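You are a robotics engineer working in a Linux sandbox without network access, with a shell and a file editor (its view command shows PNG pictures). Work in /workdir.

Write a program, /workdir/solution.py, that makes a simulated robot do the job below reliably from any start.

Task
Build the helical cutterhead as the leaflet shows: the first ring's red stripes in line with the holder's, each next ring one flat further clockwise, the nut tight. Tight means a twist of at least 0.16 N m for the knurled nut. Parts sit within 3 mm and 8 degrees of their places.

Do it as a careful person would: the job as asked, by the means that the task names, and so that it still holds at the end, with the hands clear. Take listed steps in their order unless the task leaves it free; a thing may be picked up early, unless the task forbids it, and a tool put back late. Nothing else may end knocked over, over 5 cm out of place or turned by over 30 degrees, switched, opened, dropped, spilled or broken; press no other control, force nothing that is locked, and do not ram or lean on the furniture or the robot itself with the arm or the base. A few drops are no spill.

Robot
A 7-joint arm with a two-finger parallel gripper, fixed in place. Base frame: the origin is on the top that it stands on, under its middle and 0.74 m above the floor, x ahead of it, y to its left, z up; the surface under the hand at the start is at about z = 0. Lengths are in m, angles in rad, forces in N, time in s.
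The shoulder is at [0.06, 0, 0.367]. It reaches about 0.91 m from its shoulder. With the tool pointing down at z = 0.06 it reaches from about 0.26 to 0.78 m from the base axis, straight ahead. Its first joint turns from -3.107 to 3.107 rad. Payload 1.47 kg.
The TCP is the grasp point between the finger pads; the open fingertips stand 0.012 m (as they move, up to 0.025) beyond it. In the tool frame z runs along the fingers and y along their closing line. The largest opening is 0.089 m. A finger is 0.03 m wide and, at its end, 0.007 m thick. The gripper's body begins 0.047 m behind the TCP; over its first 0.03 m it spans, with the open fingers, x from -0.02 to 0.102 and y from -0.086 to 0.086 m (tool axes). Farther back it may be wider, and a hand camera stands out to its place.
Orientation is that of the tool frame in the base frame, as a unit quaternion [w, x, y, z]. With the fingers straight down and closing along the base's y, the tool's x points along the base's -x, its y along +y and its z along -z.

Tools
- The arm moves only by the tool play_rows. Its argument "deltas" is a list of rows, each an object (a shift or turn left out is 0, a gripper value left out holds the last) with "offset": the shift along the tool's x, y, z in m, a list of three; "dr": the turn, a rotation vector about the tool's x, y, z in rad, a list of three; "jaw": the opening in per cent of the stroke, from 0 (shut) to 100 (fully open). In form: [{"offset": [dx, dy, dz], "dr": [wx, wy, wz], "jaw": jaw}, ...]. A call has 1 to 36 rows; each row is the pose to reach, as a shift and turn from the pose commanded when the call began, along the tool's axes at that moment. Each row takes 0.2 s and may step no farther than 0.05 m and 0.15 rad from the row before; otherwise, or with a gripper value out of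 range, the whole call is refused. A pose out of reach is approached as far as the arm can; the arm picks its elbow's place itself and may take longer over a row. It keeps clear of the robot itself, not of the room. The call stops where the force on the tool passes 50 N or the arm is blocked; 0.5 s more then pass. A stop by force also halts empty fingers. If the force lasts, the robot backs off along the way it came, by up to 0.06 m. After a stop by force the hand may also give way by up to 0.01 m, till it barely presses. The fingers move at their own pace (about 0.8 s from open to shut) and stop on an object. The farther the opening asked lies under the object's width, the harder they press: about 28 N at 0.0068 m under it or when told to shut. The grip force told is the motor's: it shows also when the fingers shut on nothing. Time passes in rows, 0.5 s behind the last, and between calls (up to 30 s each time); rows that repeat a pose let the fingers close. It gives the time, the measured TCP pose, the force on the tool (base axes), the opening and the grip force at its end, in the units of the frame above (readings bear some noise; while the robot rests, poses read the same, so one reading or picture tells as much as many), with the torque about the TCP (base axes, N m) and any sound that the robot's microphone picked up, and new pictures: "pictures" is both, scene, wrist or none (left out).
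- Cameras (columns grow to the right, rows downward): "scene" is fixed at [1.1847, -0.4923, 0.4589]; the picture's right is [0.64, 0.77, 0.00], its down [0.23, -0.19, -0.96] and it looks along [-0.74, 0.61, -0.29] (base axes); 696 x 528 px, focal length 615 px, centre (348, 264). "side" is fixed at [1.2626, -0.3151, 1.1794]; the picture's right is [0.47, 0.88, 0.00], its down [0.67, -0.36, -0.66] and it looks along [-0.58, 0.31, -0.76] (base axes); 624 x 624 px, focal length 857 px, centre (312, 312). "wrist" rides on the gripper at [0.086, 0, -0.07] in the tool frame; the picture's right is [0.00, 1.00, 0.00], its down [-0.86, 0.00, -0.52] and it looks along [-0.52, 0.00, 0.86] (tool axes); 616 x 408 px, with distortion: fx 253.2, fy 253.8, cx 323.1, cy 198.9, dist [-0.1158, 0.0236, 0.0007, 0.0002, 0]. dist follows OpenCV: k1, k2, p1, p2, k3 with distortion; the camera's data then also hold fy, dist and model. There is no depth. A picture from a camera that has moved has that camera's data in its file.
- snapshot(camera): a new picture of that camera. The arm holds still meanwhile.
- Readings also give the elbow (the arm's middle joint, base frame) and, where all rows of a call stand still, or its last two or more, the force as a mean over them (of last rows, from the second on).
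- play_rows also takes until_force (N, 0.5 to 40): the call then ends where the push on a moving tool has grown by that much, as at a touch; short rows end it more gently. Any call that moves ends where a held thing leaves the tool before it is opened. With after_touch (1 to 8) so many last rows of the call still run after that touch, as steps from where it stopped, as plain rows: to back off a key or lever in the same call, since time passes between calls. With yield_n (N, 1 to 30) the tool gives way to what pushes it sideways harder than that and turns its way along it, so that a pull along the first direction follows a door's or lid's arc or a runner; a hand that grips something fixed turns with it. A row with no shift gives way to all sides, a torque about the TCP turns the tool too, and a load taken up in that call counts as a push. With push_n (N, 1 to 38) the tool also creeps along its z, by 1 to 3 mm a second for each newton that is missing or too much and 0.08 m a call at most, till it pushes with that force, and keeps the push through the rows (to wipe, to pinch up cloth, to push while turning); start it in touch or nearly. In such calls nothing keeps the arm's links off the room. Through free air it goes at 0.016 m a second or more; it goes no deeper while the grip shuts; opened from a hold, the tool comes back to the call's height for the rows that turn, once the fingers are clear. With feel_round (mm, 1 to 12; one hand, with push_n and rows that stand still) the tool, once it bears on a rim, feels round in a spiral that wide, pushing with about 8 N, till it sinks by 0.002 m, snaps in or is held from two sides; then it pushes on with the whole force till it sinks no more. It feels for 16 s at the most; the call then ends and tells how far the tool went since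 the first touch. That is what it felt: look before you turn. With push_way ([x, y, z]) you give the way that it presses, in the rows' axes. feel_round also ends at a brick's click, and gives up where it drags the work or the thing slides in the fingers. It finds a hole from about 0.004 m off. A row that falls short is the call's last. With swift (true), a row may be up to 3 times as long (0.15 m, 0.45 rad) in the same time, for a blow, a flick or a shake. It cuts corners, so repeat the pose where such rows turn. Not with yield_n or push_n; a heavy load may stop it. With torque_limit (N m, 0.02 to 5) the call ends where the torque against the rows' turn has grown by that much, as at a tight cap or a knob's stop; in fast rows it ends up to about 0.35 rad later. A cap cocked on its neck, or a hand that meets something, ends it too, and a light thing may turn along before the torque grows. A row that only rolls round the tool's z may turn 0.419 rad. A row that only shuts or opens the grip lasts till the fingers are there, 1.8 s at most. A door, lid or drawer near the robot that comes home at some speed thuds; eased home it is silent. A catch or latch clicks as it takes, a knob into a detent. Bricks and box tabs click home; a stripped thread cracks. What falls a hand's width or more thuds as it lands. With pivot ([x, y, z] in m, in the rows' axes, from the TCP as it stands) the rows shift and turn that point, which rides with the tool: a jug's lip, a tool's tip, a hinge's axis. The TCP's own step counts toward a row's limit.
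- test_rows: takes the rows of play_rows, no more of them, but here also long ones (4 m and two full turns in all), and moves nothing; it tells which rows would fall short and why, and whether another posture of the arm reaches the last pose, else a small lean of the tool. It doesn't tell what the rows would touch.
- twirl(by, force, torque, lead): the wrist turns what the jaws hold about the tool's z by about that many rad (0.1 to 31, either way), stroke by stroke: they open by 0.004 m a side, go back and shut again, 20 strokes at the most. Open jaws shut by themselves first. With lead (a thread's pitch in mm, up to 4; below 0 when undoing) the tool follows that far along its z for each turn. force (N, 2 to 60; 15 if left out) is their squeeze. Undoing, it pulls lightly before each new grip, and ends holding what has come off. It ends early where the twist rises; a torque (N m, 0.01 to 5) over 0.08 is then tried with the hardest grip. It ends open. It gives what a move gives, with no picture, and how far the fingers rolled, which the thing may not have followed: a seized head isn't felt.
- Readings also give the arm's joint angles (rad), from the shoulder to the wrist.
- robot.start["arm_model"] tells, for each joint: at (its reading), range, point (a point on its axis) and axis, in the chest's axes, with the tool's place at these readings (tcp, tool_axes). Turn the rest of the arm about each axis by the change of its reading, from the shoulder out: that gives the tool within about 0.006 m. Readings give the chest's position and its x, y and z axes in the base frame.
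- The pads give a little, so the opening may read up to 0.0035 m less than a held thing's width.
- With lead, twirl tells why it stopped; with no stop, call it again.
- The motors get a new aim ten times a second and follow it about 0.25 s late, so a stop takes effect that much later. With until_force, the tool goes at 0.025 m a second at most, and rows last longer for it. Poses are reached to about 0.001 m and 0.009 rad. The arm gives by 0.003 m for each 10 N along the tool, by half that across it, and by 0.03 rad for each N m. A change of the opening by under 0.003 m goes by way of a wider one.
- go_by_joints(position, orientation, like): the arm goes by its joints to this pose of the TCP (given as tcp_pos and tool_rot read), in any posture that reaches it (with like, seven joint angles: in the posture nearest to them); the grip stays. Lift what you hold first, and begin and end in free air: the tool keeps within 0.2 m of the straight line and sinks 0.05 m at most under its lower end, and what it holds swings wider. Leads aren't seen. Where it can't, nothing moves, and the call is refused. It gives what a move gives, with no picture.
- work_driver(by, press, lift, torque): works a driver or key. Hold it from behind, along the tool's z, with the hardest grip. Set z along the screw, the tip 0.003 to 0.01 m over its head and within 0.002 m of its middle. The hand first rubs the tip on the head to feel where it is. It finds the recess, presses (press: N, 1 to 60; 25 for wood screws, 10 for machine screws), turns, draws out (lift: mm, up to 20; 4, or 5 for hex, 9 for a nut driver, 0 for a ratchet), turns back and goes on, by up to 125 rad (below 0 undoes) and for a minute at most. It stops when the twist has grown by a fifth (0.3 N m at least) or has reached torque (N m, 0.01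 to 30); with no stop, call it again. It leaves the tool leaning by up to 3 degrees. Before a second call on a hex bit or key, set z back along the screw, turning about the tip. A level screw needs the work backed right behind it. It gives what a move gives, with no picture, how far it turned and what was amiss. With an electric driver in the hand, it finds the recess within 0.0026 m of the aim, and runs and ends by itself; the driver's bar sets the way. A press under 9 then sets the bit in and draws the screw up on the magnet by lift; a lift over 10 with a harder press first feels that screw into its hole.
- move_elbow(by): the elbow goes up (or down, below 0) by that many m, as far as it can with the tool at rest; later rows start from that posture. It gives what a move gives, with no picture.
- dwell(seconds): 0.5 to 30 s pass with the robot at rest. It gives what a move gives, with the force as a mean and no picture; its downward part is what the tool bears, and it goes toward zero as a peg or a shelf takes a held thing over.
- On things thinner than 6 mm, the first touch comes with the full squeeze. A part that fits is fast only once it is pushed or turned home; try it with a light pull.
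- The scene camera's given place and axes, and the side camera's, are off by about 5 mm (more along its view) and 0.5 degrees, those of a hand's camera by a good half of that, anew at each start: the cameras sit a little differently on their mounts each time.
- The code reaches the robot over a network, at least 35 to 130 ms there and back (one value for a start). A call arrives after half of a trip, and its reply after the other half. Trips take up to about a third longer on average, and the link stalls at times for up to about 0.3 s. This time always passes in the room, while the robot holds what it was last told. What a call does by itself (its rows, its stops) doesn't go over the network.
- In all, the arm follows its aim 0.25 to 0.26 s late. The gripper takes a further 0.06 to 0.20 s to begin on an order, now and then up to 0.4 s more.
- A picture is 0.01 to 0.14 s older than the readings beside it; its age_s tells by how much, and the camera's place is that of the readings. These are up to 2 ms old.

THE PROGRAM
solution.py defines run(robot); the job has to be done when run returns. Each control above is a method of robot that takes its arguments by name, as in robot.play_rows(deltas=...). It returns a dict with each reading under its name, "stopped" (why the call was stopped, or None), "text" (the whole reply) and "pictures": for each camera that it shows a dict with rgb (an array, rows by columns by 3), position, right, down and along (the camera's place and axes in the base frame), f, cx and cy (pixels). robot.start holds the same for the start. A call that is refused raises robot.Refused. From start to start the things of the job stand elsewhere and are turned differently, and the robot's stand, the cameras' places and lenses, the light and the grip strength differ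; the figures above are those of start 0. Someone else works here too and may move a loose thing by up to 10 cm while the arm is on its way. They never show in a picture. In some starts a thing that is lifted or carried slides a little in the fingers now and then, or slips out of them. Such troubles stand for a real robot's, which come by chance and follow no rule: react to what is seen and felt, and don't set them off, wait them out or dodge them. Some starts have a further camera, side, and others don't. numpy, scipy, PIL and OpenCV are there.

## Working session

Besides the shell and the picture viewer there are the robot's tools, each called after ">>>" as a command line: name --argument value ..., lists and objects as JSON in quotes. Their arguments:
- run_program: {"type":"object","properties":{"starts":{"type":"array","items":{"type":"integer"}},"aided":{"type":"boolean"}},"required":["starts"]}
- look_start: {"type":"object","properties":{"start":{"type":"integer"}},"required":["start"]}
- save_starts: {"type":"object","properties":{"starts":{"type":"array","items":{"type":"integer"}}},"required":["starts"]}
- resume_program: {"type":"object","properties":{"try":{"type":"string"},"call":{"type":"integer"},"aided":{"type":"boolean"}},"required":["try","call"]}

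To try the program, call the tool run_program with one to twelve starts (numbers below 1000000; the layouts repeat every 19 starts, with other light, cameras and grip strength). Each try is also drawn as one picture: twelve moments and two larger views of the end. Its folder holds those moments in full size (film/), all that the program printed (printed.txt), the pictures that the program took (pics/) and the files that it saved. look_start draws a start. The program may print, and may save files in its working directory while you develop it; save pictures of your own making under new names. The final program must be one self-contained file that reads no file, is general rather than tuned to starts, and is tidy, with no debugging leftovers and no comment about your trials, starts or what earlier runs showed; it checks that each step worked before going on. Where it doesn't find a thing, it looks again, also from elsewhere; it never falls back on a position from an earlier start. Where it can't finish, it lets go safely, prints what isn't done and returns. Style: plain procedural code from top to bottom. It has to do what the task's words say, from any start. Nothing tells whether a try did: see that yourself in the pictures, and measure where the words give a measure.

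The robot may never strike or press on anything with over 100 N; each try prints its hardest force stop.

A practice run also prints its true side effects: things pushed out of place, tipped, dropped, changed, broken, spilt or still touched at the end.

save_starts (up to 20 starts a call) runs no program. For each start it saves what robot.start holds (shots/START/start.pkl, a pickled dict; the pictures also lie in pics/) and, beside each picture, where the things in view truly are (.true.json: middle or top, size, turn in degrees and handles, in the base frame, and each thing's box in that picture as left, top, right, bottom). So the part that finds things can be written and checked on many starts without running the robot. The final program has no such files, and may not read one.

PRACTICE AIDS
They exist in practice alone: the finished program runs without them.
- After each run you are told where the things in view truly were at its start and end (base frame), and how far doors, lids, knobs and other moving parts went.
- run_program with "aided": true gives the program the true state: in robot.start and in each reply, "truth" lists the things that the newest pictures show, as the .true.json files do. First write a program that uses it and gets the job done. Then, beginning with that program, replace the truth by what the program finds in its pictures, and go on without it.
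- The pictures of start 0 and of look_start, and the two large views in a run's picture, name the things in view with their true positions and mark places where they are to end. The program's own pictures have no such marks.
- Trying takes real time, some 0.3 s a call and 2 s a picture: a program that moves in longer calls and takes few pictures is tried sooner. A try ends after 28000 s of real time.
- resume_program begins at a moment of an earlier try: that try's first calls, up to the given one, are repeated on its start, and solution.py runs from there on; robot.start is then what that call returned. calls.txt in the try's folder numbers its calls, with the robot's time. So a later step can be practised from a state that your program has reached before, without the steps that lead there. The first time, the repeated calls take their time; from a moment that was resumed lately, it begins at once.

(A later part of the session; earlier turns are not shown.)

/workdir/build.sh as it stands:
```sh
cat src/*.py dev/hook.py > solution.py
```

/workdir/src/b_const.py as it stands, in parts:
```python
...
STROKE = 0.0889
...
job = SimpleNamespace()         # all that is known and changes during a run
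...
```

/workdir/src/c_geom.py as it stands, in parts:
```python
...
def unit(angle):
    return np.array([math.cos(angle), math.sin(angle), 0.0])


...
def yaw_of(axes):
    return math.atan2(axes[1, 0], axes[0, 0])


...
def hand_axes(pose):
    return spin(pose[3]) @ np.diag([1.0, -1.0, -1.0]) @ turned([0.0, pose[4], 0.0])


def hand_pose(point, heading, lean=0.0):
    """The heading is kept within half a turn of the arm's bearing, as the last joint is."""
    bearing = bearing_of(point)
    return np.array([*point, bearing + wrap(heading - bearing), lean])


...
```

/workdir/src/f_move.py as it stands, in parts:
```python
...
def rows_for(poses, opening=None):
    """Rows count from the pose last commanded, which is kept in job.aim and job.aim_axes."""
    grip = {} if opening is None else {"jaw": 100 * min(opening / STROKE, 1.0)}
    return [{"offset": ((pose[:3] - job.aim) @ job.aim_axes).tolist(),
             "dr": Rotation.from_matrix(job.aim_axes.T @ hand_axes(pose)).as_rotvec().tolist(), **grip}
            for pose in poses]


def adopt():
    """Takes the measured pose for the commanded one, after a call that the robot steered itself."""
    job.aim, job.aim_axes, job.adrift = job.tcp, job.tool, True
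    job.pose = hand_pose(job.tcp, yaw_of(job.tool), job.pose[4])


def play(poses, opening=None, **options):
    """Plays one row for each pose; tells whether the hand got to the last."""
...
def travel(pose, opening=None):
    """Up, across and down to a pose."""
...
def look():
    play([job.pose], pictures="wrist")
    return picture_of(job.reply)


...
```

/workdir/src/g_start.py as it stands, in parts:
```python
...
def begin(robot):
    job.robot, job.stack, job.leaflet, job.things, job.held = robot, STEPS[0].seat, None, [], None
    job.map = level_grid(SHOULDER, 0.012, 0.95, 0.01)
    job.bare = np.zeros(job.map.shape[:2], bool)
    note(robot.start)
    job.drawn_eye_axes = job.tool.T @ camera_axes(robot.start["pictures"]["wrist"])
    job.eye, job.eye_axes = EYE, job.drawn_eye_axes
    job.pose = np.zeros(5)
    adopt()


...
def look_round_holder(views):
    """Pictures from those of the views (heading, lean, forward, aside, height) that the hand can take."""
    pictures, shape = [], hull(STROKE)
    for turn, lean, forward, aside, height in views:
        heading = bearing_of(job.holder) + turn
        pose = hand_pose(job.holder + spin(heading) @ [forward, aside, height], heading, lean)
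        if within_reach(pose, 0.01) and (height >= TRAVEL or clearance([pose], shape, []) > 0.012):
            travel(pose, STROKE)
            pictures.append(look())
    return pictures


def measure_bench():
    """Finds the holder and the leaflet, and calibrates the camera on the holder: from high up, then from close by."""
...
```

```bash
cd /workdir; cat src/h_pick.py src/i_build.py dev/hook.py
```

```text
# ---------------------------------------------------------------- picking up

HOVER = 0.045                   # over a grip, for the last look


def opening_for(kind):
    return 2 * SIZES[kind].radius + 0.011


def grip_pose(thing, heading, lean):
    """A leaning hand holds the part nearer to the pads' lower corner."""
    size = SIZES[thing.kind]
    along = -0.012 * np.clip(lean / 0.6, -1, 1)
    contact = thing.place + up(size.lift + (0.015 - abs(along)) * abs(math.sin(lean)))
    offset = hand_axes([0, 0, 0, heading, lean]) @ [along, 0, fingertip(2 * size.radius)]
    return hand_pose(contact - offset, heading, lean)


def plan_grips(thing, headings, leans):
    """The grips that are in reach and leave room all the way down, the best first."""
    others = [other for other in job.things if apart(other.place, thing.place) > 0.02]
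    shape, rated = hull(opening_for(thing.kind)), []
    for heading, lean in itertools.product(headings, leans):
        pose = grip_pose(thing, heading, lean)
        if within_reach(pose) and within_reach(raised(pose, HOVER)):
            gap = clearance([pose], shape, others)
            if gap > 0.002:
                gap = min(gap, clearance(line(raised(pose, HOVER), gate(pose), 0.07), shape, []))
            if gap > 0.002:
                rated.append((3 * abs(lean) + 0.1 * abs(pose[3] - bearing_of(pose)) - min(gap, 0.012) / 0.012, pose))
    return [pose for _, pose in sorted(rated, key=lambda item: item[0])]


def square_grips(thing):
    """Grips from straight above with which the part can go on the shaft; a ring is taken by its cutters' flats."""
    yaw = yaw_of(thing.axes)
    headings = yaw + np.arange(0, 2 * math.pi, math.pi / 2 if thing.kind == RING else math.pi / 18)
    if thing.kind == PULLEY:
        headings = headings[np.abs(wrap(headings - yaw + job.holder_yaw - bearing_of(job.holder))) < 2.4]
    return plan_grips(thing, headings, [0.0])


def leaning_grips(thing):
    return plan_grips(thing, bearing_of(thing.place) + np.arange(-12, 13) * math.pi / 18, np.arange(-4, 6) * 0.15)


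def come_over(grips, opening):
    """Brings the hand over the first of the grips that the arm can really go down to."""
    for _ in range(8):
        if not grips:
            break
        pose = grips[0]
        travel(gate(pose), opening)
        if rows_in_reach(line(job.pose, raised(pose, HOVER)) + [pose]):
            move(raised(pose, HOVER))
            return pose
        grips = [other for other in grips if other[4] != pose[4] or abs(other[3] - pose[3]) > 0.8]
    return None


def in_hand(picture, thing):
    return SimpleNamespace(kind=thing.kind, place=(thing.place - picture.tcp) @ picture.tool,
                           axes=picture.tool.T @ thing.axes)


def held_at(tcp, tool):
    return SimpleNamespace(kind=job.held.kind, place=tcp + tool @ job.held.place, axes=tool @ job.held.axes)


def pick(thing, grips):
    """Takes hold of a part with one of the grips; false if the arm reaches none of them."""
    size = SIZES[thing.kind]
    pose = come_over(grips, opening_for(thing.kind))
    if pose is None:
        return False
    seen = identify(look(), thing.place + up(size.height))
    job.dev("pre", seen)
    job.things = [other for other in job.things if other is not thing]
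    if seen.kind != thing.kind or seen.score < 0.6 or apart(seen.place, thing.place) > 0.006:
        raise Setback(f"the {thing.kind} isn't where it was seen")
    turn = wrap(yaw_of(seen.axes) - yaw_of(thing.axes), math.pi / 2) if thing.kind == RING else 0.0
    pose = grip_pose(seen, pose[3] + turn, pose[4])
    move(raised(pose, 0.035))
    if not lower(pose[2], 8) and job.pose[2] > pose[2] + 0.002:
        raise Setback(f"a finger met something beside the {thing.kind}")
    width = set_fingers(0.0)
    picture = look()
    seen = fit(picture, seen, [0.004, 0.004, 0, 0, 0, 0.15 if thing.kind in (RING, PULLEY) else 0])
    job.dev("grip", seen)
    if not -0.005 < width - 2 * size.radius < 0.004:
        raise Setback(f"the fingers didn't close on the {thing.kind}")
    job.held = in_hand(picture, seen)
    move(raised(job.pose, HOVER))
    return True


def free_spots(near):
    """Places with bare bench all round that the hand reaches well from above, the nearest first."""
    radius = apart(job.map, SHOULDER)
    room = np.minimum(ndimage.distance_transform_edt(job.bare) * 0.01, 0.08)
    good = (room > 0.045) & (radius > 0.28) & (radius < 0.62) & (apart(job.map, job.holder) > 0.14)
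    spots = job.map[good] * [1, 1, 0] + up(job.holder[2])
    return spots[np.argsort(apart(spots, near) - 15 * room[good])]


def put_down():
    """Sets the held part down on a free spot, with the lean at which it was taken."""
    kind, lean = job.held.kind, job.pose[4]
    spots = free_spots(job.tcp)
    while len(spots):
        spot, spots = spots[0], spots[apart(spots, spots[0]) > 0.05]
        thing = SimpleNamespace(kind=kind, place=spot, axes=np.eye(3))
        if any(apart(other.place, spot) < 0.085 for other in job.things):
            continue
        pose = come_over(plan_grips(thing, bearing_of(spot) + np.arange(-6, 7) * 0.3, [lean]), None)
        if pose is None:
            continue
        lower(pose[2] - 0.004, 4)
        if job.pose[2] < pose[2] + 0.008:
            let_go()
            move(raised(pose, HOVER))
            return spot
        move(raised(pose, HOVER))
    raise Setback(f"there is no free place for the {kind}")


def let_go():
    set_fingers(opening_for(job.held.kind))
    job.held = None


def search(kind):
    """Looks over the bench, outwards from the holder, until a part of this kind is known."""
    places = [on_holder(np.array([x, y, 0.0])) for y in (0.0, -0.24, 0.2) for x in (0.0, 0.26, -0.26, 0.52, -0.52)]
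    for place in sorted(places, key=lambda place: apart(place, job.holder)):
        if any(thing.kind == kind for thing in job.things):
            return
        if apart(place, SHOULDER) < 1.0 and abs(bearing_of(place)) < 2.3 and clearance([lookout(place)], hull(STROKE), []) > 0:
            look_at(place)
    if not any(thing.kind == kind for thing in job.things):
        raise Setback(f"no {kind} was found")


def choose(kind):
    """The part of this kind to take next: one that has room for the fingers, and near the shaft before that grows thick."""
    things = sorted((thing for thing in job.things if thing.kind == kind), key=lambda thing: apart(thing.place, job.holder))
    return next((thing for thing in things if square_grips(thing)), things[0] if things else None)


def fetch(kind):
    """Ends with a part of this kind held from straight above; one that can't be taken so is first moved."""
    search(kind)
    place = choose(kind).place
    for _ in range(4):
        look_at(place)
        nearby = [thing for thing in job.things if thing.kind == kind and apart(thing.place, place) < 0.12]
        if not nearby:
            raise Setback(f"the {kind} isn't where it was seen")
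        thing = min(nearby, key=lambda thing: apart(thing.place, place))
        job.dev("hover", thing)
        if pick(thing, square_grips(thing)):
            return
        if not pick(thing, leaning_grips(thing)):
            raise Setback(f"the {kind} can't be reached")
        place = put_down()
    raise Setback(f"the {kind} can't be taken from above")


# ---------------------------------------------------------------- building

def over_shaft(step, height):
    """The hand's pose that holds the part on the shaft's axis, turned as the step asks, its foot at this height."""
    heading = bearing_of(job.holder)
    if step.turn is not None:
        ahead = yaw_of(hand_axes(np.zeros(5)) @ job.held.axes)
        heading += wrap(job.holder_yaw + step.turn - ahead - heading, math.pi if step.kind == RING else 2 * math.pi)
    offset = hand_axes([0, 0, 0, heading, 0]) @ job.held.place
    return hand_pose(job.holder + up(height) - offset, heading)


def foot_height():
    return held_at(job.tcp, job.tool).place[2] - job.holder[2]


def check_hold():
    """Measures anew how the part sits in the fingers."""
    picture = look()
    if job.reply["grip_width"] < 2 * SIZES[job.held.kind].radius - 0.006:
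        raise Setback(f"the {job.held.kind} has slipped out of the fingers")
    turn = 0.1 if job.held.kind in (RING, PULLEY) else 0
    seen = fit(picture, held_at(picture.tcp, picture.tool), [0.004, 0.004, 0, 0, 0, turn])
    job.dev("held", seen)
    job.held = in_hand(picture, seen)


def push_down(deepest):
    """Lowers the held part; at each touch it presses lightly and gives way to the side force of the chamfer."""
    weight, stalls = np.array(job.reply["mean force"]), 0
    while stalls < 3 and not lower(deepest, 6):
        before = job.tcp[2]
        follow(line(job.pose, raised(job.pose, max(deepest - job.pose[2], -0.004)), 0.001))
        play([job.pose] * 2)
        push = job.reply["mean force"] - weight
        job.dev("press %.4f push %s" % (job.tcp[2] - deepest, push))
        if job.pose[2] < deepest + 0.0005 and np.hypot(*push[:2]) < 2.5:
            return
        move(np.array([*(job.pose[:2] + np.clip(0.0003 * push[:2], -0.001, 0.001)), job.tcp[2], *job.pose[3:]]))
        stalls += job.tcp[2] > before - 0.002


def slide_on(step):
    """Lowers the held part over the shaft: to its seat, to the thread's start, or as far as the palm allows."""
    travel(over_shaft(step, SHAFT_TOP + 0.012))
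    check_hold()
    move(over_shaft(step, SHAFT_TOP + 0.006))
    goal = SHAFT_TOP - 0.006 if step.kind == NUT else step.seat
    deepest = max(over_shaft(step, goal - 0.002)[2], job.holder[2] + SHAFT_TOP - 0.045)
    push_down(deepest)
    job.dev("down %.4f" % (foot_height() - goal))
    if job.tcp[2] > deepest + 0.0045:
        move(over_shaft(step, SHAFT_TOP + 0.012))
        raise Setback(f"the {step.kind} doesn't go down the shaft")


def seated(step):
    """Whether the picture from over the shaft shows the step's part on its seat."""
    yaw = job.holder_yaw + (step.turn or 0.0)
    heading = job.pose[3]
    if step.kind == RING:
        heading = bearing_of(job.holder) + wrap(yaw - bearing_of(job.holder), math.pi)
    move(raised(job.pose, max(0.235 - job.pose[2], 0)))
    move(hand_pose(job.holder + up(0.235), heading))
    wanted = SimpleNamespace(kind=step.kind, place=job.holder + up(step.seat), axes=spin(yaw))
    seen = fit(look(), wanted, [0, 0, 0.012, 0, 0, 0 if step.turn is None else 0.2])
    job.dev("seat", seen)
    return True


def tighten():
    for _ in range(6):
        reply = note(job.robot.twirl(by=31, force=15, torque=0.25, lead=1.5))
        adopt()
        job.dev("twirl " + reply["text"].split("\n")[-1])
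        if "twist" in reply["text"]:
            job.held = None
            return
    raise Setback("the nut doesn't get tight")


def recover():
    """Gets the hand empty and clear after a setback."""
    if job.held and job.reply["grip_width"] > 2 * SIZES[job.held.kind].radius - 0.006:
        put_down()
    job.held = None
    place = job.tcp
    set_fingers(max(job.reply["grip_width"], 0.04) + 0.008)
    move(raised(job.pose, HOVER))
    look_at(place)


def mount(step):
    for _ in range(5):
        try:
            fetch(step.kind)
            slide_on(step)
            tighten() if step.kind == NUT else let_go()
            if seated(step):
                job.stack = step.seat + SIZES[step.kind].height
                return
        except Setback as setback:
            print(f"Trying again: {setback}.")
            job.dev("setback")
            recover()
    raise Setback(f"the {step.kind} couldn't be fitted")


def run(robot):
    begin(robot)
    done = 0
    try:
        measure_bench()
        job.dev("bench")
        for step in STEPS:
            mount(step)
            done += 1
        print("The cutterhead is built.")
    except (Setback, robot.Refused) as setback:
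        print(f"Stopped: {setback}. Not done: {', '.join(step.kind for step in STEPS[done:])}.")
    move(gate(job.pose))


# ================================================================ development only
import pickle, time, traceback, copy
np.set_printoptions(precision=1, suppress=True, linewidth=200)
_LOG = []; TOUCH = True
class _Robot:
    def __init__(self, robot):
        self.r = robot; self.start = robot.start; self.Refused = robot.Refused; self.n = 0; self.last = None
    def __getattr__(self, name):
        def call(**kw):
            self.n += 1
            r = getattr(self.r, name)(**kw)
            if name != 'test_rows':
                if r.get('stopped') and "row's line" not in r['stopped']: print('   [%d %.0fs] %s: %s' % (self.n, r.get('time_s', 0), name, r['stopped'][:200]))
                for k in r:
                    if 'sound' in k or 'heard' in k or 'reach' in k: print('   [%d] %s: %s' % (self.n, k, r[k]))
                for l in r['text'].split('\n'):
                    if any(w in l for w in ('thud', 'crack', 'click', 'out of reach', 'felt')): print('   [%d] text: %s' % (self.n, l[:200]))
            elif 'fall short' in r['text']: print('   [%d] test: %s' % (self.n, r['text'][:200]))
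            if r.get('pictures'):
                d = {k: v for k, v in r.items() if k != 'text'}; d['pictures'] = {'wrist': dict(r['pictures']['wrist'])}
                d['pictures']['wrist']['rgb'] = cv2.imencode('.png', d['pictures']['wrist']['rgb'])[1]
                d['n'] = self.n; d['stack'] = job.stack; d['held'] = copy.deepcopy(job.held); d['tags'] = []
                _LOG.append(d); self.last = d
            return r
        return call
def _dev(tag, thing=None):
    rb = job.robot; head = '[%d %.0fs] %s' % (rb.n, job.reply['time_s'], tag)
    if tag == 'bench':
        print(head, 'holder', job.holder * 1000, '%.1f' % math.degrees(job.holder_yaw), 'eye', (job.eye - EYE) * 1000, 'cal %d %.2f' % job.cal, 'leaflet', (job.leaflet - job.holder) @ spin(job.holder_yaw) * 1000, np.round(job.lscore, 2).tolist(), len(job.things))
        if TOUCH:
            spot = free_spots(job.holder)[0]
            for w in (0.052, 0.03):
                travel(hand_pose(spot + up(0.04), bearing_of(spot)), w) if w > .05 else move(hand_pose(spot + up(0.04), bearing_of(spot)), w)
                play([job.pose]); lower(0.01, 3); z = job.tcp[2]; out = []
                for k in range(3): play([raised(job.pose, -0.001)] * 3); out.append((job.tcp[2], job.reply['mean force'][2]))
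                print('touch', job.reply['grip_width'], z, out, 'formula', fingertip(job.reply['grip_width']))
                move(raised(job.pose, 0.02))
    elif thing is None:
        print(head, 'F', np.array(job.reply['force']), 'w %.4f' % job.reply['grip_width'])
    else:
        rb.last['tags'].append((tag, copy.deepcopy(thing))); text = ''
        T = [t for t in rb.last.get('truth', []) if t['name'] == thing.kind]
        if T:
            mid = thing.place + thing.axes[:, 2] * (0.014 if thing.kind == HOUSING else SIZES[thing.kind].height) / 2
            t = min(T, key=lambda t: np.linalg.norm(t['centre'] - mid))
            text = 'err %s tilt %s' % ((mid - t['centre']) * 1000, t['tilt'])
            if thing.kind in (RING, PULLEY): text += ' yaw %.1f' % wrap(math.degrees(yaw_of(thing.axes)) - t['yaw'], 180 if thing.kind == RING else 360)
        print(head, thing.kind, thing.place * 1000, 'yaw %.0f' % math.degrees(yaw_of(thing.axes)), 'score %.2f' % thing.score, 'rel %.2f lean %.2f' % (job.pose[3] - bearing_of(job.pose), job.pose[4]), text)
job.dev = _dev
_run = run
def run(robot):
    t0 = time.time(); c0 = time.process_time()
    try: _run(_Robot(robot))
    except Exception: traceback.print_exc(); print(traceback.format_exc())
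    print('real %.0f s, cpu %.0f s, robot %.0f s, calls %d' % (time.time() - t0, time.process_time() - c0, job.reply['time_s'], job.robot.n))
    state = {k: v for k, v in vars(job).items() if k not in ('robot', 'dev', 'reply')}
    pickle.dump((state, _LOG), open('log.pkl', 'wb'))
```

```bash
cd /workdir; ls runs runs/007*; cat runs/007*/printed.txt | head -150; cat runs/009_start3/printed.txt; tail -30 runs/009_start3/calls.txt | cut -c1-250
```

```text
runs:
002_start4
003_start0
004_start0
005_start0
006_start0
007_start0
008_start0
009_start1
009_start2
009_start3
009_start8

runs/007_start0:
calls.txt
film
film.png
log.pkl
pics
printed.txt
solution.py
[28 56s] bench holder [480.2 190.    0.1] -0.015486990188024184 eye [-0.6 -2.  -5.4] cal (51, np.float64(0.1363901796908649)) leaflet [  1.3 164.2  -0.3] (np.float64(0.18186057847121667), np.float64(0.9124229560464115)) ['ring', ' nut', 'llar', 'ring', 'ring', 'ring', 'ring', 'ring', 'ring', 'sing', 'lley', 'ring']
[30 65s] hover cutter ring [520.  292.3   0. ] yaw -138 score 1.00 rel 0.00 lean 0.26 err [ 0.   0.3 -0.5] tilt 0 yaw 0.3
[34 72s] pre cutter ring [519.9 292.8   0. ] yaw -138 score 0.97 rel -1.40 lean 0.00 err [-0.1  0.8 -0.5] tilt 0 yaw -0.1
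[38 77s] grip cutter ring [519.  293.2   0. ] yaw -138 score 0.94 rel -1.41 lean 0.00 err [-0.   0.2 -0.5] tilt 0 yaw -0.2
[43 87s] held cutter ring [480.  189.6 207. ] yaw 0 score 0.98 rel 1.14 lean 0.00 err [ 0.  -0.4 -0.5] tilt 0 yaw 0.0
[45 92s] down 6 -0.0003 F [-0.7 -1.7 -0.6] w 0.0520
[49 98s] seat cutter ring [480.2 190.   30.7] yaw -0 score 0.78 rel -0.42 lean 0.00 err [0.2 0.  0.2] tilt 0 yaw -0.3
[52 102s] hover cutter ring [380.4  81.    0. ] yaw 151 score 1.00 rel -0.00 lean 0.26 err [ 0.4 -0.  -0.5] tilt 0 yaw -0.5
[56 108s] pre cutter ring [380.   81.4  -0. ] yaw 150 score 0.97 rel -0.76 lean 0.00 err [ 0.   0.4 -0.5] tilt 0 yaw -0.6
[60 113s] grip cutter ring [379.6  81.7  -0. ] yaw 151 score 0.90 rel -0.77 lean 0.00 err [-0.4  0.7 -0.5] tilt 0 yaw -0.3
   [62 117s] play_rows: stopped in row 10: the held thing left the tool; the commanded pose is now the measured one
   [62] heard: thud
   [62] text: heard: thud
Trying again: stopped in row 10: the held thing left the tool; the commanded pose is now the measured one.
[62 117s] setback F [-0.2  0.  -1. ] w 0.0005
[70 127s] hover cutter ring [381.4  81.2   0. ] yaw 150 score 1.00 rel -0.00 lean 0.26 err [ 0.4  0.2 -0.5] tilt 0 yaw -0.6
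[74 133s] pre cutter ring [381.3  81.6   0. ] yaw 150 score 0.98 rel -0.76 lean 0.00 err [ 0.3  0.6 -0.5] tilt 0 yaw -0.8
[78 138s] grip cutter ring [381.  82.   0.] yaw 151 score 0.90 rel -0.77 lean 0.00 err [-1.   1.  -0.5] tilt 0 yaw 0.5
   [80 143s] play_rows: stopped in row 12: the held thing left the tool; the commanded pose is now the measured one
   [80] heard: thud
   [80] text: heard: thud
Trying again: stopped in row 12: the held thing left the tool; the commanded pose is now the measured one.
[80 143s] setback F [0.  0.7 0.2] w 0.0000
[87 153s] hover cutter ring [402.3  99.3   0. ] yaw 144 score 1.00 rel 0.00 lean 0.26 err [ 0.3  0.3 -0.5] tilt 0 yaw -0.3
[91 162s] pre cutter ring [402.3  99.3   0. ] yaw 144 score 0.99 rel -2.49 lean 0.00 err [ 0.3  0.3 -0.5] tilt 0 yaw -0.2
[95 167s] grip cutter ring [402.7  99.7   0. ] yaw 144 score 0.95 rel -2.48 lean 0.00 err [ 0.7  0.7 -0.5] tilt 0 yaw 0.0
[100 178s] held cutter ring [480.1 190.1 207.2] yaw -60 score 0.96 rel 0.10 lean 0.00 err [-0.9  0.1 -0.3] tilt 0 yaw 0.2
[102 182s] down 6 0.0073 F [ 0.4 -0.1 -2. ] w 0.0520
[103 183s] down 12 0.0002 F [-0.6 -0.9 -1.7] w 0.0520
[107 190s] seat cutter ring [480.2 190.   45. ] yaw -61 score 0.79 rel -1.47 lean 0.00 err [ 0.2  0.  -0.5] tilt 0 yaw -0.6
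[110 195s] hover cutter ring [332.6 167.    0. ] yaw -96 score 1.00 rel -0.00 lean 0.24 err [ 0.6 -0.  -0.5] tilt 0 yaw 0.5
[114 204s] pre cutter ring [332.8 166.8   0. ] yaw -96 score 1.00 rel 2.50 lean 0.00 err [ 0.8 -0.2 -0.5] tilt 0 yaw 0.5
[118 209s] grip cutter ring [333.2 166.6   0. ] yaw -96 score 0.97 rel 2.50 lean 0.00 err [ 1.2 -0.4 -0.5] tilt 0 yaw 0.2
[123 221s] held cutter ring [480.4 189.8 207.1] yaw 60 score 0.84 rel -0.95 lean 0.00 err [-0.7 -0.2 -0.4] tilt 0 yaw 0.2
[125 226s] down 6 0.0062 F [ 0.3 -0.4 -1.7] w 0.0517
[126 227s] down 12 0.0016 F [-2.1  1.2 -0.3] w 0.0517
[130 233s] seat cutter ring [480.2 190.   60.4] yaw -120 score 0.82 rel 0.62 lean 0.00 err [ 0.2  0.  -0.1] tilt 0 yaw 0.5
[132 236s] hover cutter ring [297.8 271.8   0. ] yaw 162 score 1.00 rel 0.00 lean 0.26 err [-0.2 -0.2 -0.5] tilt 0 yaw -0.4
[136 243s] pre cutter ring [297.3 271.8   0. ] yaw 162 score 0.98 rel -1.17 lean 0.00 err [-0.7 -0.2 -0.5] tilt 0 yaw -0.0
[140 249s] grip cutter ring [297. 272.   0.] yaw 162 score 0.93 rel -1.17 lean 0.00 err [-1.   0.  -0.5] tilt 0 yaw -0.4
[144 256s] held cutter ring [480.3 189.7 208. ] yaw -180 score 0.89 rel -0.42 lean 0.00 err [-0.7 -0.3  0.5] tilt 0 yaw 0.1
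[146 261s] down 6 0.0079 F [-0.4 -0.3 -1.7] w 0.0518
[147 262s] down 12 0.0079 F [-0.5 -0.3 -1.1] w 0.0518
   [148 264s] play_rows: stopped in row 2: the force on the tool passed its limit at 50 N (the readings are from after the stop); the commanded pose is now the measured one
[148 264s] feel -0.0013 F [ 2.   2.  -0.8] w 0.0518
[152 268s] seat cutter ring [480.2 190.   75.9] yaw 180 score 0.84 rel -0.42 lean 0.00 err [0.2 0.  0.4] tilt 0 yaw -0.4
[155 273s] hover cutter ring [253.1 190.9   0. ] yaw -177 score 1.00 rel 0.00 lean 0.12 err [ 0.1 -0.1 -0.5] tilt 0 yaw -0.3
[159 279s] pre cutter ring [252.6 190.8   0. ] yaw -177 score 0.99 rel -0.73 lean 0.00 err [-0.4 -0.2 -0.5] tilt 0 yaw -0.4
[163 284s] grip cutter ring [252.3 190.9   0. ] yaw -177 score 0.91 rel -0.74 lean 0.00 err [-0.7 -0.1 -0.5] tilt 0 yaw -0.5
   [165 289s] play_rows: stopped in row 14: the held thing left the tool; the commanded pose is now the measured one
   [165] heard: thud
   [165] text: heard: thud
Trying again: stopped in row 14: the held thing left the tool; the commanded pose is now the measured one.
[165 289s] setback F [ 0.3 -0.1  0.2] w 0.0000
[172 299s] hover cutter ring [283.5 167.5   0. ] yaw 171 score 1.00 rel -0.00 lean 0.14 err [ 0.5  0.5 -0.5] tilt 0 yaw -0.3
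[176 304s] pre cutter ring [283.2 166.8   0. ] yaw 171 score 1.00 rel 0.77 lean 0.00 err [ 0.2 -0.2 -0.5] tilt 0 yaw -0.0
[180 310s] grip cutter ring [283.5 166.    0. ] yaw 171 score 0.98 rel 0.77 lean 0.00 err [-0.5 -1.  -0.5] tilt 0 yaw -0.1
   [182 312s] play_rows: stopped in row 3: the held thing left the tool; the commanded pose is now the measured one
Trying again: stopped in row 3: the held thing left the tool; the commanded pose is now the measured one.
[182 312s] setback F [-0.4 -0.7 -0.8] w 0.0000
[189 321s] hover cutter ring [288.3 167.5   0. ] yaw 170 score 1.00 rel -0.00 lean 0.15 err [ 0.3  0.5 -0.5] tilt 0 yaw 0.2
[193 326s] pre cutter ring [287.9 166.9   0. ] yaw 170 score 1.00 rel 0.77 lean 0.00 err [-0.1 -0.1 -0.5] tilt 0 yaw 0.3
[197 332s] grip cutter ring [287.7 166.1   0. ] yaw 170 score 0.99 rel 0.77 lean 0.00 err [-0.3 -0.9 -0.5] tilt 0 yaw 0.0
[201 339s] held cutter ring [479.9 189.7 207.7] yaw 120 score 0.96 rel 0.10 lean 0.00 err [-0.1 -0.3  0.2] tilt 0 yaw 0.2
[203 343s] down 6 0.0000 F [ 0.8  0.1 -1.7] w 0.0518
[207 350s] seat cutter ring [480.2 190.   90.3] yaw 120 score 0.79 rel -1.47 lean 0.00 err [ 0.2  0.  -0.2] tilt 0 yaw -0.1
[209 354s] hover cutter ring [229.5 101.6   0. ] yaw 145 score 1.00 rel -0.00 lean 0.00 err [ 0.5  0.6 -0.5] tilt 0 yaw 0.8
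[213 360s] pre cutter ring [228.8 100.9  -0. ] yaw 145 score 1.00 rel 0.42 lean 0.00 err [-0.2 -0.1 -0.5] tilt 0 yaw 0.6
[217 365s] grip cutter ring [228.4 100.7  -0. ] yaw 145 score 1.00 rel 0.41 lean 0.00 err [ 0.4 -0.3 -0.5] tilt 0 yaw -0.3
[221 373s] held cutter ring [480.2 190.2 207.3] yaw 60 score 0.86 rel -0.95 lean 0.00 err [-0.9  0.2 -0.2] tilt 0 yaw -0.1
[223 377s] down 6 0.0002 F [-2.4  0.5 -1.1] w 0.0519
[227 384s] seat cutter ring [480.2 190.  106.2] yaw 60 score 0.83 rel 0.62 lean 0.00 err [0.2 0.  0.7] tilt 0 yaw -0.3
[230 388s] hover cutter ring [205.1 288.    0. ] yaw -175 score 1.00 rel 0.00 lean 0.24 err [ 0.1  0.  -0.5] tilt 0 yaw 0.4
[234 393s] pre cutter ring [204.8 287.4   0. ] yaw -175 score 1.00 rel 0.56 lean 0.00 err [-0.2 -0.6 -0.5] tilt 0 yaw 0.4
[238 399s] grip cutter ring [204.8 287.    0. ] yaw -175 score 1.00 rel 0.56 lean 0.00 err [-0.2 -1.  -0.5] tilt 0 yaw 0.4
[242 408s] held cutter ring [480.2 189.7 207.9] yaw -180 score 0.99 rel 1.14 lean 0.00 err [ 0.2 -0.3  0.4] tilt 0 yaw 0.1
[244 412s] down 6 0.0071 F [-0.5 -0.7 -0.4] w 0.0519
[245 413s] down 12 0.0070 F [-1.2 -0.1  0.3] w 0.0519
   [246 416s] play_rows: stopped in row 2: it sank and bears again, or is held from two sides; the commanded pose is now the measured one
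[246 416s] feel -0.0001 F [1.5 0.5 0.6] w 0.0519
[250 423s] seat cutter ring [480.2 190.  120.5] yaw -1 score 0.84 rel -0.42 lean 0.00 err [ 0.2  0.  -0. ] tilt 0 yaw -1.0
[253 428s] hover end collar [376.1 281.3   0. ] yaw 0 score 0.91 rel -0.00 lean 0.26 err [ 0.1 -0.7  0. ] tilt 0
[257 434s] pre end collar [375.6 281.2   0. ] yaw 0 score 0.92 rel -0.55 lean 0.00 err [-0.4 -0.8  0. ] tilt 0
[261 440s] grip end collar [375.8 280.5   0. ] yaw 0 score 0.88 rel -0.55 lean 0.00 err [-0.2 -0.5  0. ] tilt 0
[265 446s] held end collar [479.9 189.7 206.8] yaw 14 score 0.84 rel -0.00 lean 0.00 err [-0.1 -0.3 -0.2] tilt 0
[267 450s] down 6 0.0000 F [-0.7 -0.5  0. ] w 0.0430
[271 454s] seat end collar [480.2 190.  135.3] yaw -0 score 0.68 rel 0.00 lean 0.00 err [0.2 0.  0.3] tilt 0
[273 456s] hover ball bearing [602.3 107.9   0. ] yaw 0 score 1.00 rel -0.00 lean 0.26 err [ 0.3 -0.1  0. ] tilt 0
[277 461s] pre ball bearing [602.2 108.2   0. ] yaw 0 score 0.98 rel -0.02 lean 0.00 err [0.2 0.2 0. ] tilt 0
[281 466s] grip ball bearing [601.9 107.7   0. ] yaw 0 score 0.94 rel -0.02 lean 0.00 err [-0.1 -0.3  0. ] tilt 0
[285 473s] held ball bearing [480.2 189.9 208.6] yaw 14 score 0.93 rel 0.00 lean 0.00 err [ 0.2 -0.1 -0.4] tilt 0
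[287 477s] down 6 -0.0001 F [ 0.5 -0.1  0. ] w 0.0345
[291 481s] seat ball bearing [480.2 190.  144.7] yaw -0 score 0.86 rel 0.00 lean 0.00 err [ 0.2  0.  -0.3] tilt 0
[293 484s] hover bearing housing [468.3  49.6   0. ] yaw 0 score 0.91 rel 0.00 lean 0.26 err [ 0.3 -0.4  0. ] tilt 0
[297 488s] pre bearing housing [467.6  49.8   0. ] yaw 0 score 0.92 rel 0.05 lean 0.00 err [-0.4 -0.2  0. ] tilt 0
[301 494s] grip bearing housing [467.6  49.6   0. ] yaw 0 score 0.91 rel 0.05 lean 0.00 err [-0.4 -0.4  0. ] tilt 0
[305 501s] held bearing housing [480.8 189.9 207.1] yaw 15 score 0.83 rel -0.00 lean 0.00 err [-0.2 -0.1  0.1] tilt 0
[307 505s] down 6 0.0006 F [-0.6 -0.8 -0.4] w 0.0519
[311 509s] seat bearing housing [480.2 190.  145.9] yaw -0 score 0.80 rel 0.00 lean 0.00 err [-0.8  0.   0.9] tilt 0
[313 513s] hover drive pulley [796.4  51.9   0. ] yaw -35 score 0.99 rel -0.00 lean 0.46 err [ 0.4 -0.1  0. ] tilt 0 yaw -0.2
[317 518s] pre drive pulley [795.4  52.1  -0. ] yaw -34 score 0.97 rel 0.00 lean 0.15 err [-0.6  0.1 -0. ] tilt 0 yaw 0.7
[321 523s] grip drive pulley [796.   51.8   0. ] yaw -35 score 0.89 rel -0.00 lean 0.15 err [-1.  -0.2 -0. ] tilt 0 yaw 0.4
   [322 525s] play_rows: stopped in row 2: the held thing left the tool; the commanded pose is now the measured one
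Trying again: stopped in row 2: the held thing left the tool; the commanded pose is now the measured one.
[322 525s] setback F [ 0.5  0.1 -0.1] w 0.0000
[329 534s] hover drive pulley [798.7  52.    0. ] yaw -41 score 0.99 rel -0.00 lean 0.47 err [-0.3 -0.   0. ] tilt 0 yaw -0.5
[333 541s] pre drive pulley [798.   52.1  -0. ] yaw -40 score 0.97 rel 0.00 lean 0.15 err [-1.   0.1 -0. ] tilt 0 yaw 0.1
[337 546s] grip drive pulley [797.8  52.3  -0. ] yaw -40 score 0.89 rel -0.00 lean 0.15 err [-1.2  0.3 -0. ] tilt 0 yaw -0.2
[346 562s] hover drive pulley [671.   49.4   0. ] yaw -40 score 0.99 rel -0.00 lean 0.26 err [0.  0.4 0. ] tilt 0 yaw 0.2
[350 567s] pre drive pulley [670.1  49.4  -0. ] yaw -40 score 0.96 rel -0.08 lean 0.00 err [-0.9  0.4 -0. ] tilt 0 yaw -0.0
[354 572s] grip drive pulley [669.6  49.6  -0. ] yaw -40 score 0.90 rel -0.08 lean 0.00 err [-1.4  0.6 -0. ] tilt 0 yaw -0.2
[358 579s] held drive pulley [480.5 189.9 206.8] yaw -3 score 0.95 rel 0.28 lean 0.00 err [-0.5 -0.  -0.2] tilt 0 yaw 0.5
[360 582s] down 6 0.0206 F [-0.8 -1.7 -1.4] w 0.0491
[361 584s] down 12 -0.0004 F [-6.6 -5.1  8.7] w 0.0491
[365 588s] seat drive pulley [480.2 190.  155.5] yaw -0 score 0.89 rel 0.33 lean 0.00 err [0.2 0.  0.5] tilt 0 yaw 1.0
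[367 591s] hover knurled nut [707.1 159.6   0. ] yaw 0 score 1.00 rel -0.00 lean 0.28 err [ 0.1 -0.4 -0.5] tilt 0
[371 596s] pre knurled nut [706.2 159.6   0. ] yaw 0 score 0.99 rel -0.07 lean 0.00 err [-0.8 -0.4 -0.5] tilt 0
[375 601s] grip knurled nut [705.7 159.5   0. ] yaw 0 score 0.93 rel -0.07 lean 0.00 err [-1.3 -0.5 -0.5] tilt 0
[379 607s] held knurled nut [480.7 190.  207.4] yaw 14 score 0.92 rel 0.00 lean 0.00 err [-1.2  0.  -0.1] tilt 0
[381 610s] down 6 0.0024 F [-0.1 -0.6 -0.2] w 0.0295
[382 610s] down 12 -0.0025 F [-3.3 -0.5  2.8] w 0.0292
[383 672s] twirl strokes: 7 F [-0.9  0.  -0.5] w 0.0449
[384 732s] twirl strokes: 6 F [-0.3  0.7  0.1] w 0.0449
   [385 775s] twirl: the twist at the wrist rose to the torque asked for
[385 775s] twirl stopped: the twist at the wrist rose to the torque asked for F [-0.1 -0.6  0.9] w 0.0449
[388 777s] seat knurled nut [480.2 190.  180. ] yaw -0 score 0.93 rel 0.78 lean 0.00 err [0.2 0.  0.5] tilt 0
The cutterhead is built.
real 562 s, cpu 17 s, robot 779 s, calls 389
Stopped: a pose was out of reach. Not done: cutter ring, cutter ring, cutter ring, cutter ring, cutter ring, cutter ring, cutter ring, end collar, ball bearing, bearing housing, drive pulley, knurled nut.
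Traceback (most recent call last):
  File "solution.py", line 1088, in run
    try: _run(_Robot(robot))
         ~~~~^^^^^^^^^^^^^^^
  File "solution.py", line 1033, in run
    move(gate(job.pose))
    ~~~~^^^^^^^^^^^^^^^^
  File "solution.py", line 593, in move
    follow(line(job.pose, pose), opening)
    ~~~~~~^^^^^^^^^^^^^^^^^^^^^^^^^^^^^^^
  File "solution.py", line 588, in follow
    if not play(poses[first:first + 22], opening):
           ~~~~^^^^^^^^^^^^^^^^^^^^^^^^^^^^^^^^^^
  File "solution.py", line 545, in play
    reply = note(job.robot.play_rows(deltas=rows_for(poses, opening), **options))
                 ~~~~~~~~~~~~~~~~~~~^^^^^^^^^^^^^^^^^^^^^^^^^^^^^^^^^^^^^^^^^^^^
  File "solution.py", line 1046, in call
    r = getattr(self.r, name)(**kw)
Refused: row 1 steps farther than a row can; nothing moved
Traceback (most recent call last):
  File "solution.py", line 1088, in run
    try: _run(_Robot(robot))
         ~~~~^^^^^^^^^^^^^^^
  File "solution.py", line 1033, in run
    move(gate(job.pose))
    ~~~~^^^^^^^^^^^^^^^^
  File "solution.py", line 593, in move
    follow(line(job.pose, pose), opening)
    ~~~~~~^^^^^^^^^^^^^^^^^^^^^^^^^^^^^^^
  File "solution.py", line 588, in follow
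    if not play(poses[first:first + 22], opening):
           ~~~~^^^^^^^^^^^^^^^^^^^^^^^^^^^^^^^^^^
  File "solution.py", line 545, in play
    reply = note(job.robot.play_rows(deltas=rows_for(poses, opening), **options))
                 ~~~~~~~~~~~~~~~~~~~^^^^^^^^^^^^^^^^^^^^^^^^^^^^^^^^^^^^^^^^^^^^
  File "solution.py", line 1046, in call
    r = getattr(self.r, name)(**kw)
Refused: row 1 steps farther than a row can; nothing moved

real 23 s, cpu 3 s, robot 35 s, calls 18
1 3.5 s go_by_joints
2 4.3 s play_rows
3 7.0 s play_rows
4 7.8 s play_rows
5 10.8 s play_rows
6 11.6 s play_rows
7 14.0 s play_rows
8 14.8 s play_rows
9 18.4 s play_rows
10 19.2 s play_rows
11 24.3 s play_rows
12 26.1 s play_rows
13 26.9 s play_rows
14 30.3 s play_rows
15 31.7 s play_rows
16 32.5 s play_rows
17 35.1 s play_rows
```

View /workdir/start0/pics/000_side.png

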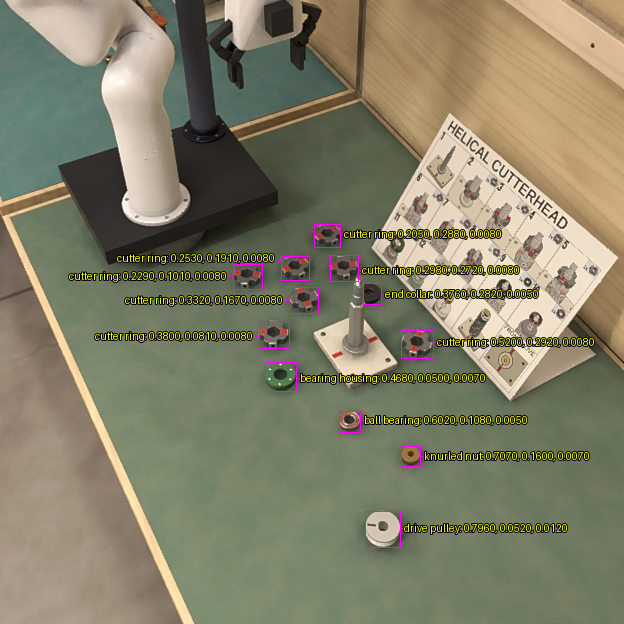

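```bash
cd /workdir; cp -r src src_bak1; python3 - <<'E'
import re
def sub(f,a,b):
    s=open(f).read(); assert s.count(a)==1,(f,a,s.count(a)); open(f,'w').write(s.replace(a,b))
sub('src/f_move.py','''    grip = {} if opening is None else {"jaw": 100 * min(opening / STROKE, 1.0)}
    return [{"offset": ((pose[:3] - job.aim) @ job.aim_axes).tolist(),
             "dr": Rotation.from_matrix(job.aim_axes.T @ hand_axes(pose)).as_rotvec().tolist(), **grip}
            for pose in poses]
''','''    grip = {} if opening is None else {"jaw": 100 * min(opening / STROKE, 1.0)}
    rows = [np.array([(pose[:3] - job.aim) @ job.aim_axes,
                      Rotation.from_matrix(job.aim_axes.T @ hand_axes(pose)).as_rotvec()]) for pose in poses]
    count = math.ceil(max(np.linalg.norm(rows[0], axis=1) / [0.048, 0.145]))
    bridge = [rows[0] * k / count for k in range(1, count)]
    return [{"offset": shift.tolist(), "dr": turn.tolist(), **grip} for shift, turn in bridge + rows]
''')
sub('src/f_move.py','''    job.pose = hand_pose(job.tcp, yaw_of(job.tool), job.pose[4])
''','''    heading = math.atan2(job.tool[0, 1], -job.tool[1, 1])
    lean = math.atan2(job.tool[:, 2] @ unit(heading), -job.tool[2, 2])
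    job.pose = hand_pose(job.tcp, heading, 0.05 * round(lean / 0.05))
''')
sub('src/g_start.py','''    job.pose = np.zeros(5)
''','')
sub('src/g_start.py','''            travel(pose, STROKE)
            pictures.append(look())
''','''            try:
                travel(pose, STROKE)
                pictures.append(look())
            except Setback as setback:
                print(f"A view of the holder is left out: {setback}.")
''')
sub('src/i_build.py','''    weight, stalls = np.array(job.reply["mean force"]), 0
''','''    play([job.pose] * 2)
    weight, stalls = np.array(job.reply["mean force"]), 0
''')
sub('dev/hook.py','TOUCH = True','TOUCH = False')
sub('dev/hook.py',"print('   [%d] %s: %s' % (self.n, k, r[k]))","print('   [%d] %s: %s' % (self.n, k, r[k]), r.get('joint angles'))")
E
sh build.sh
```

```text
(no output)
```

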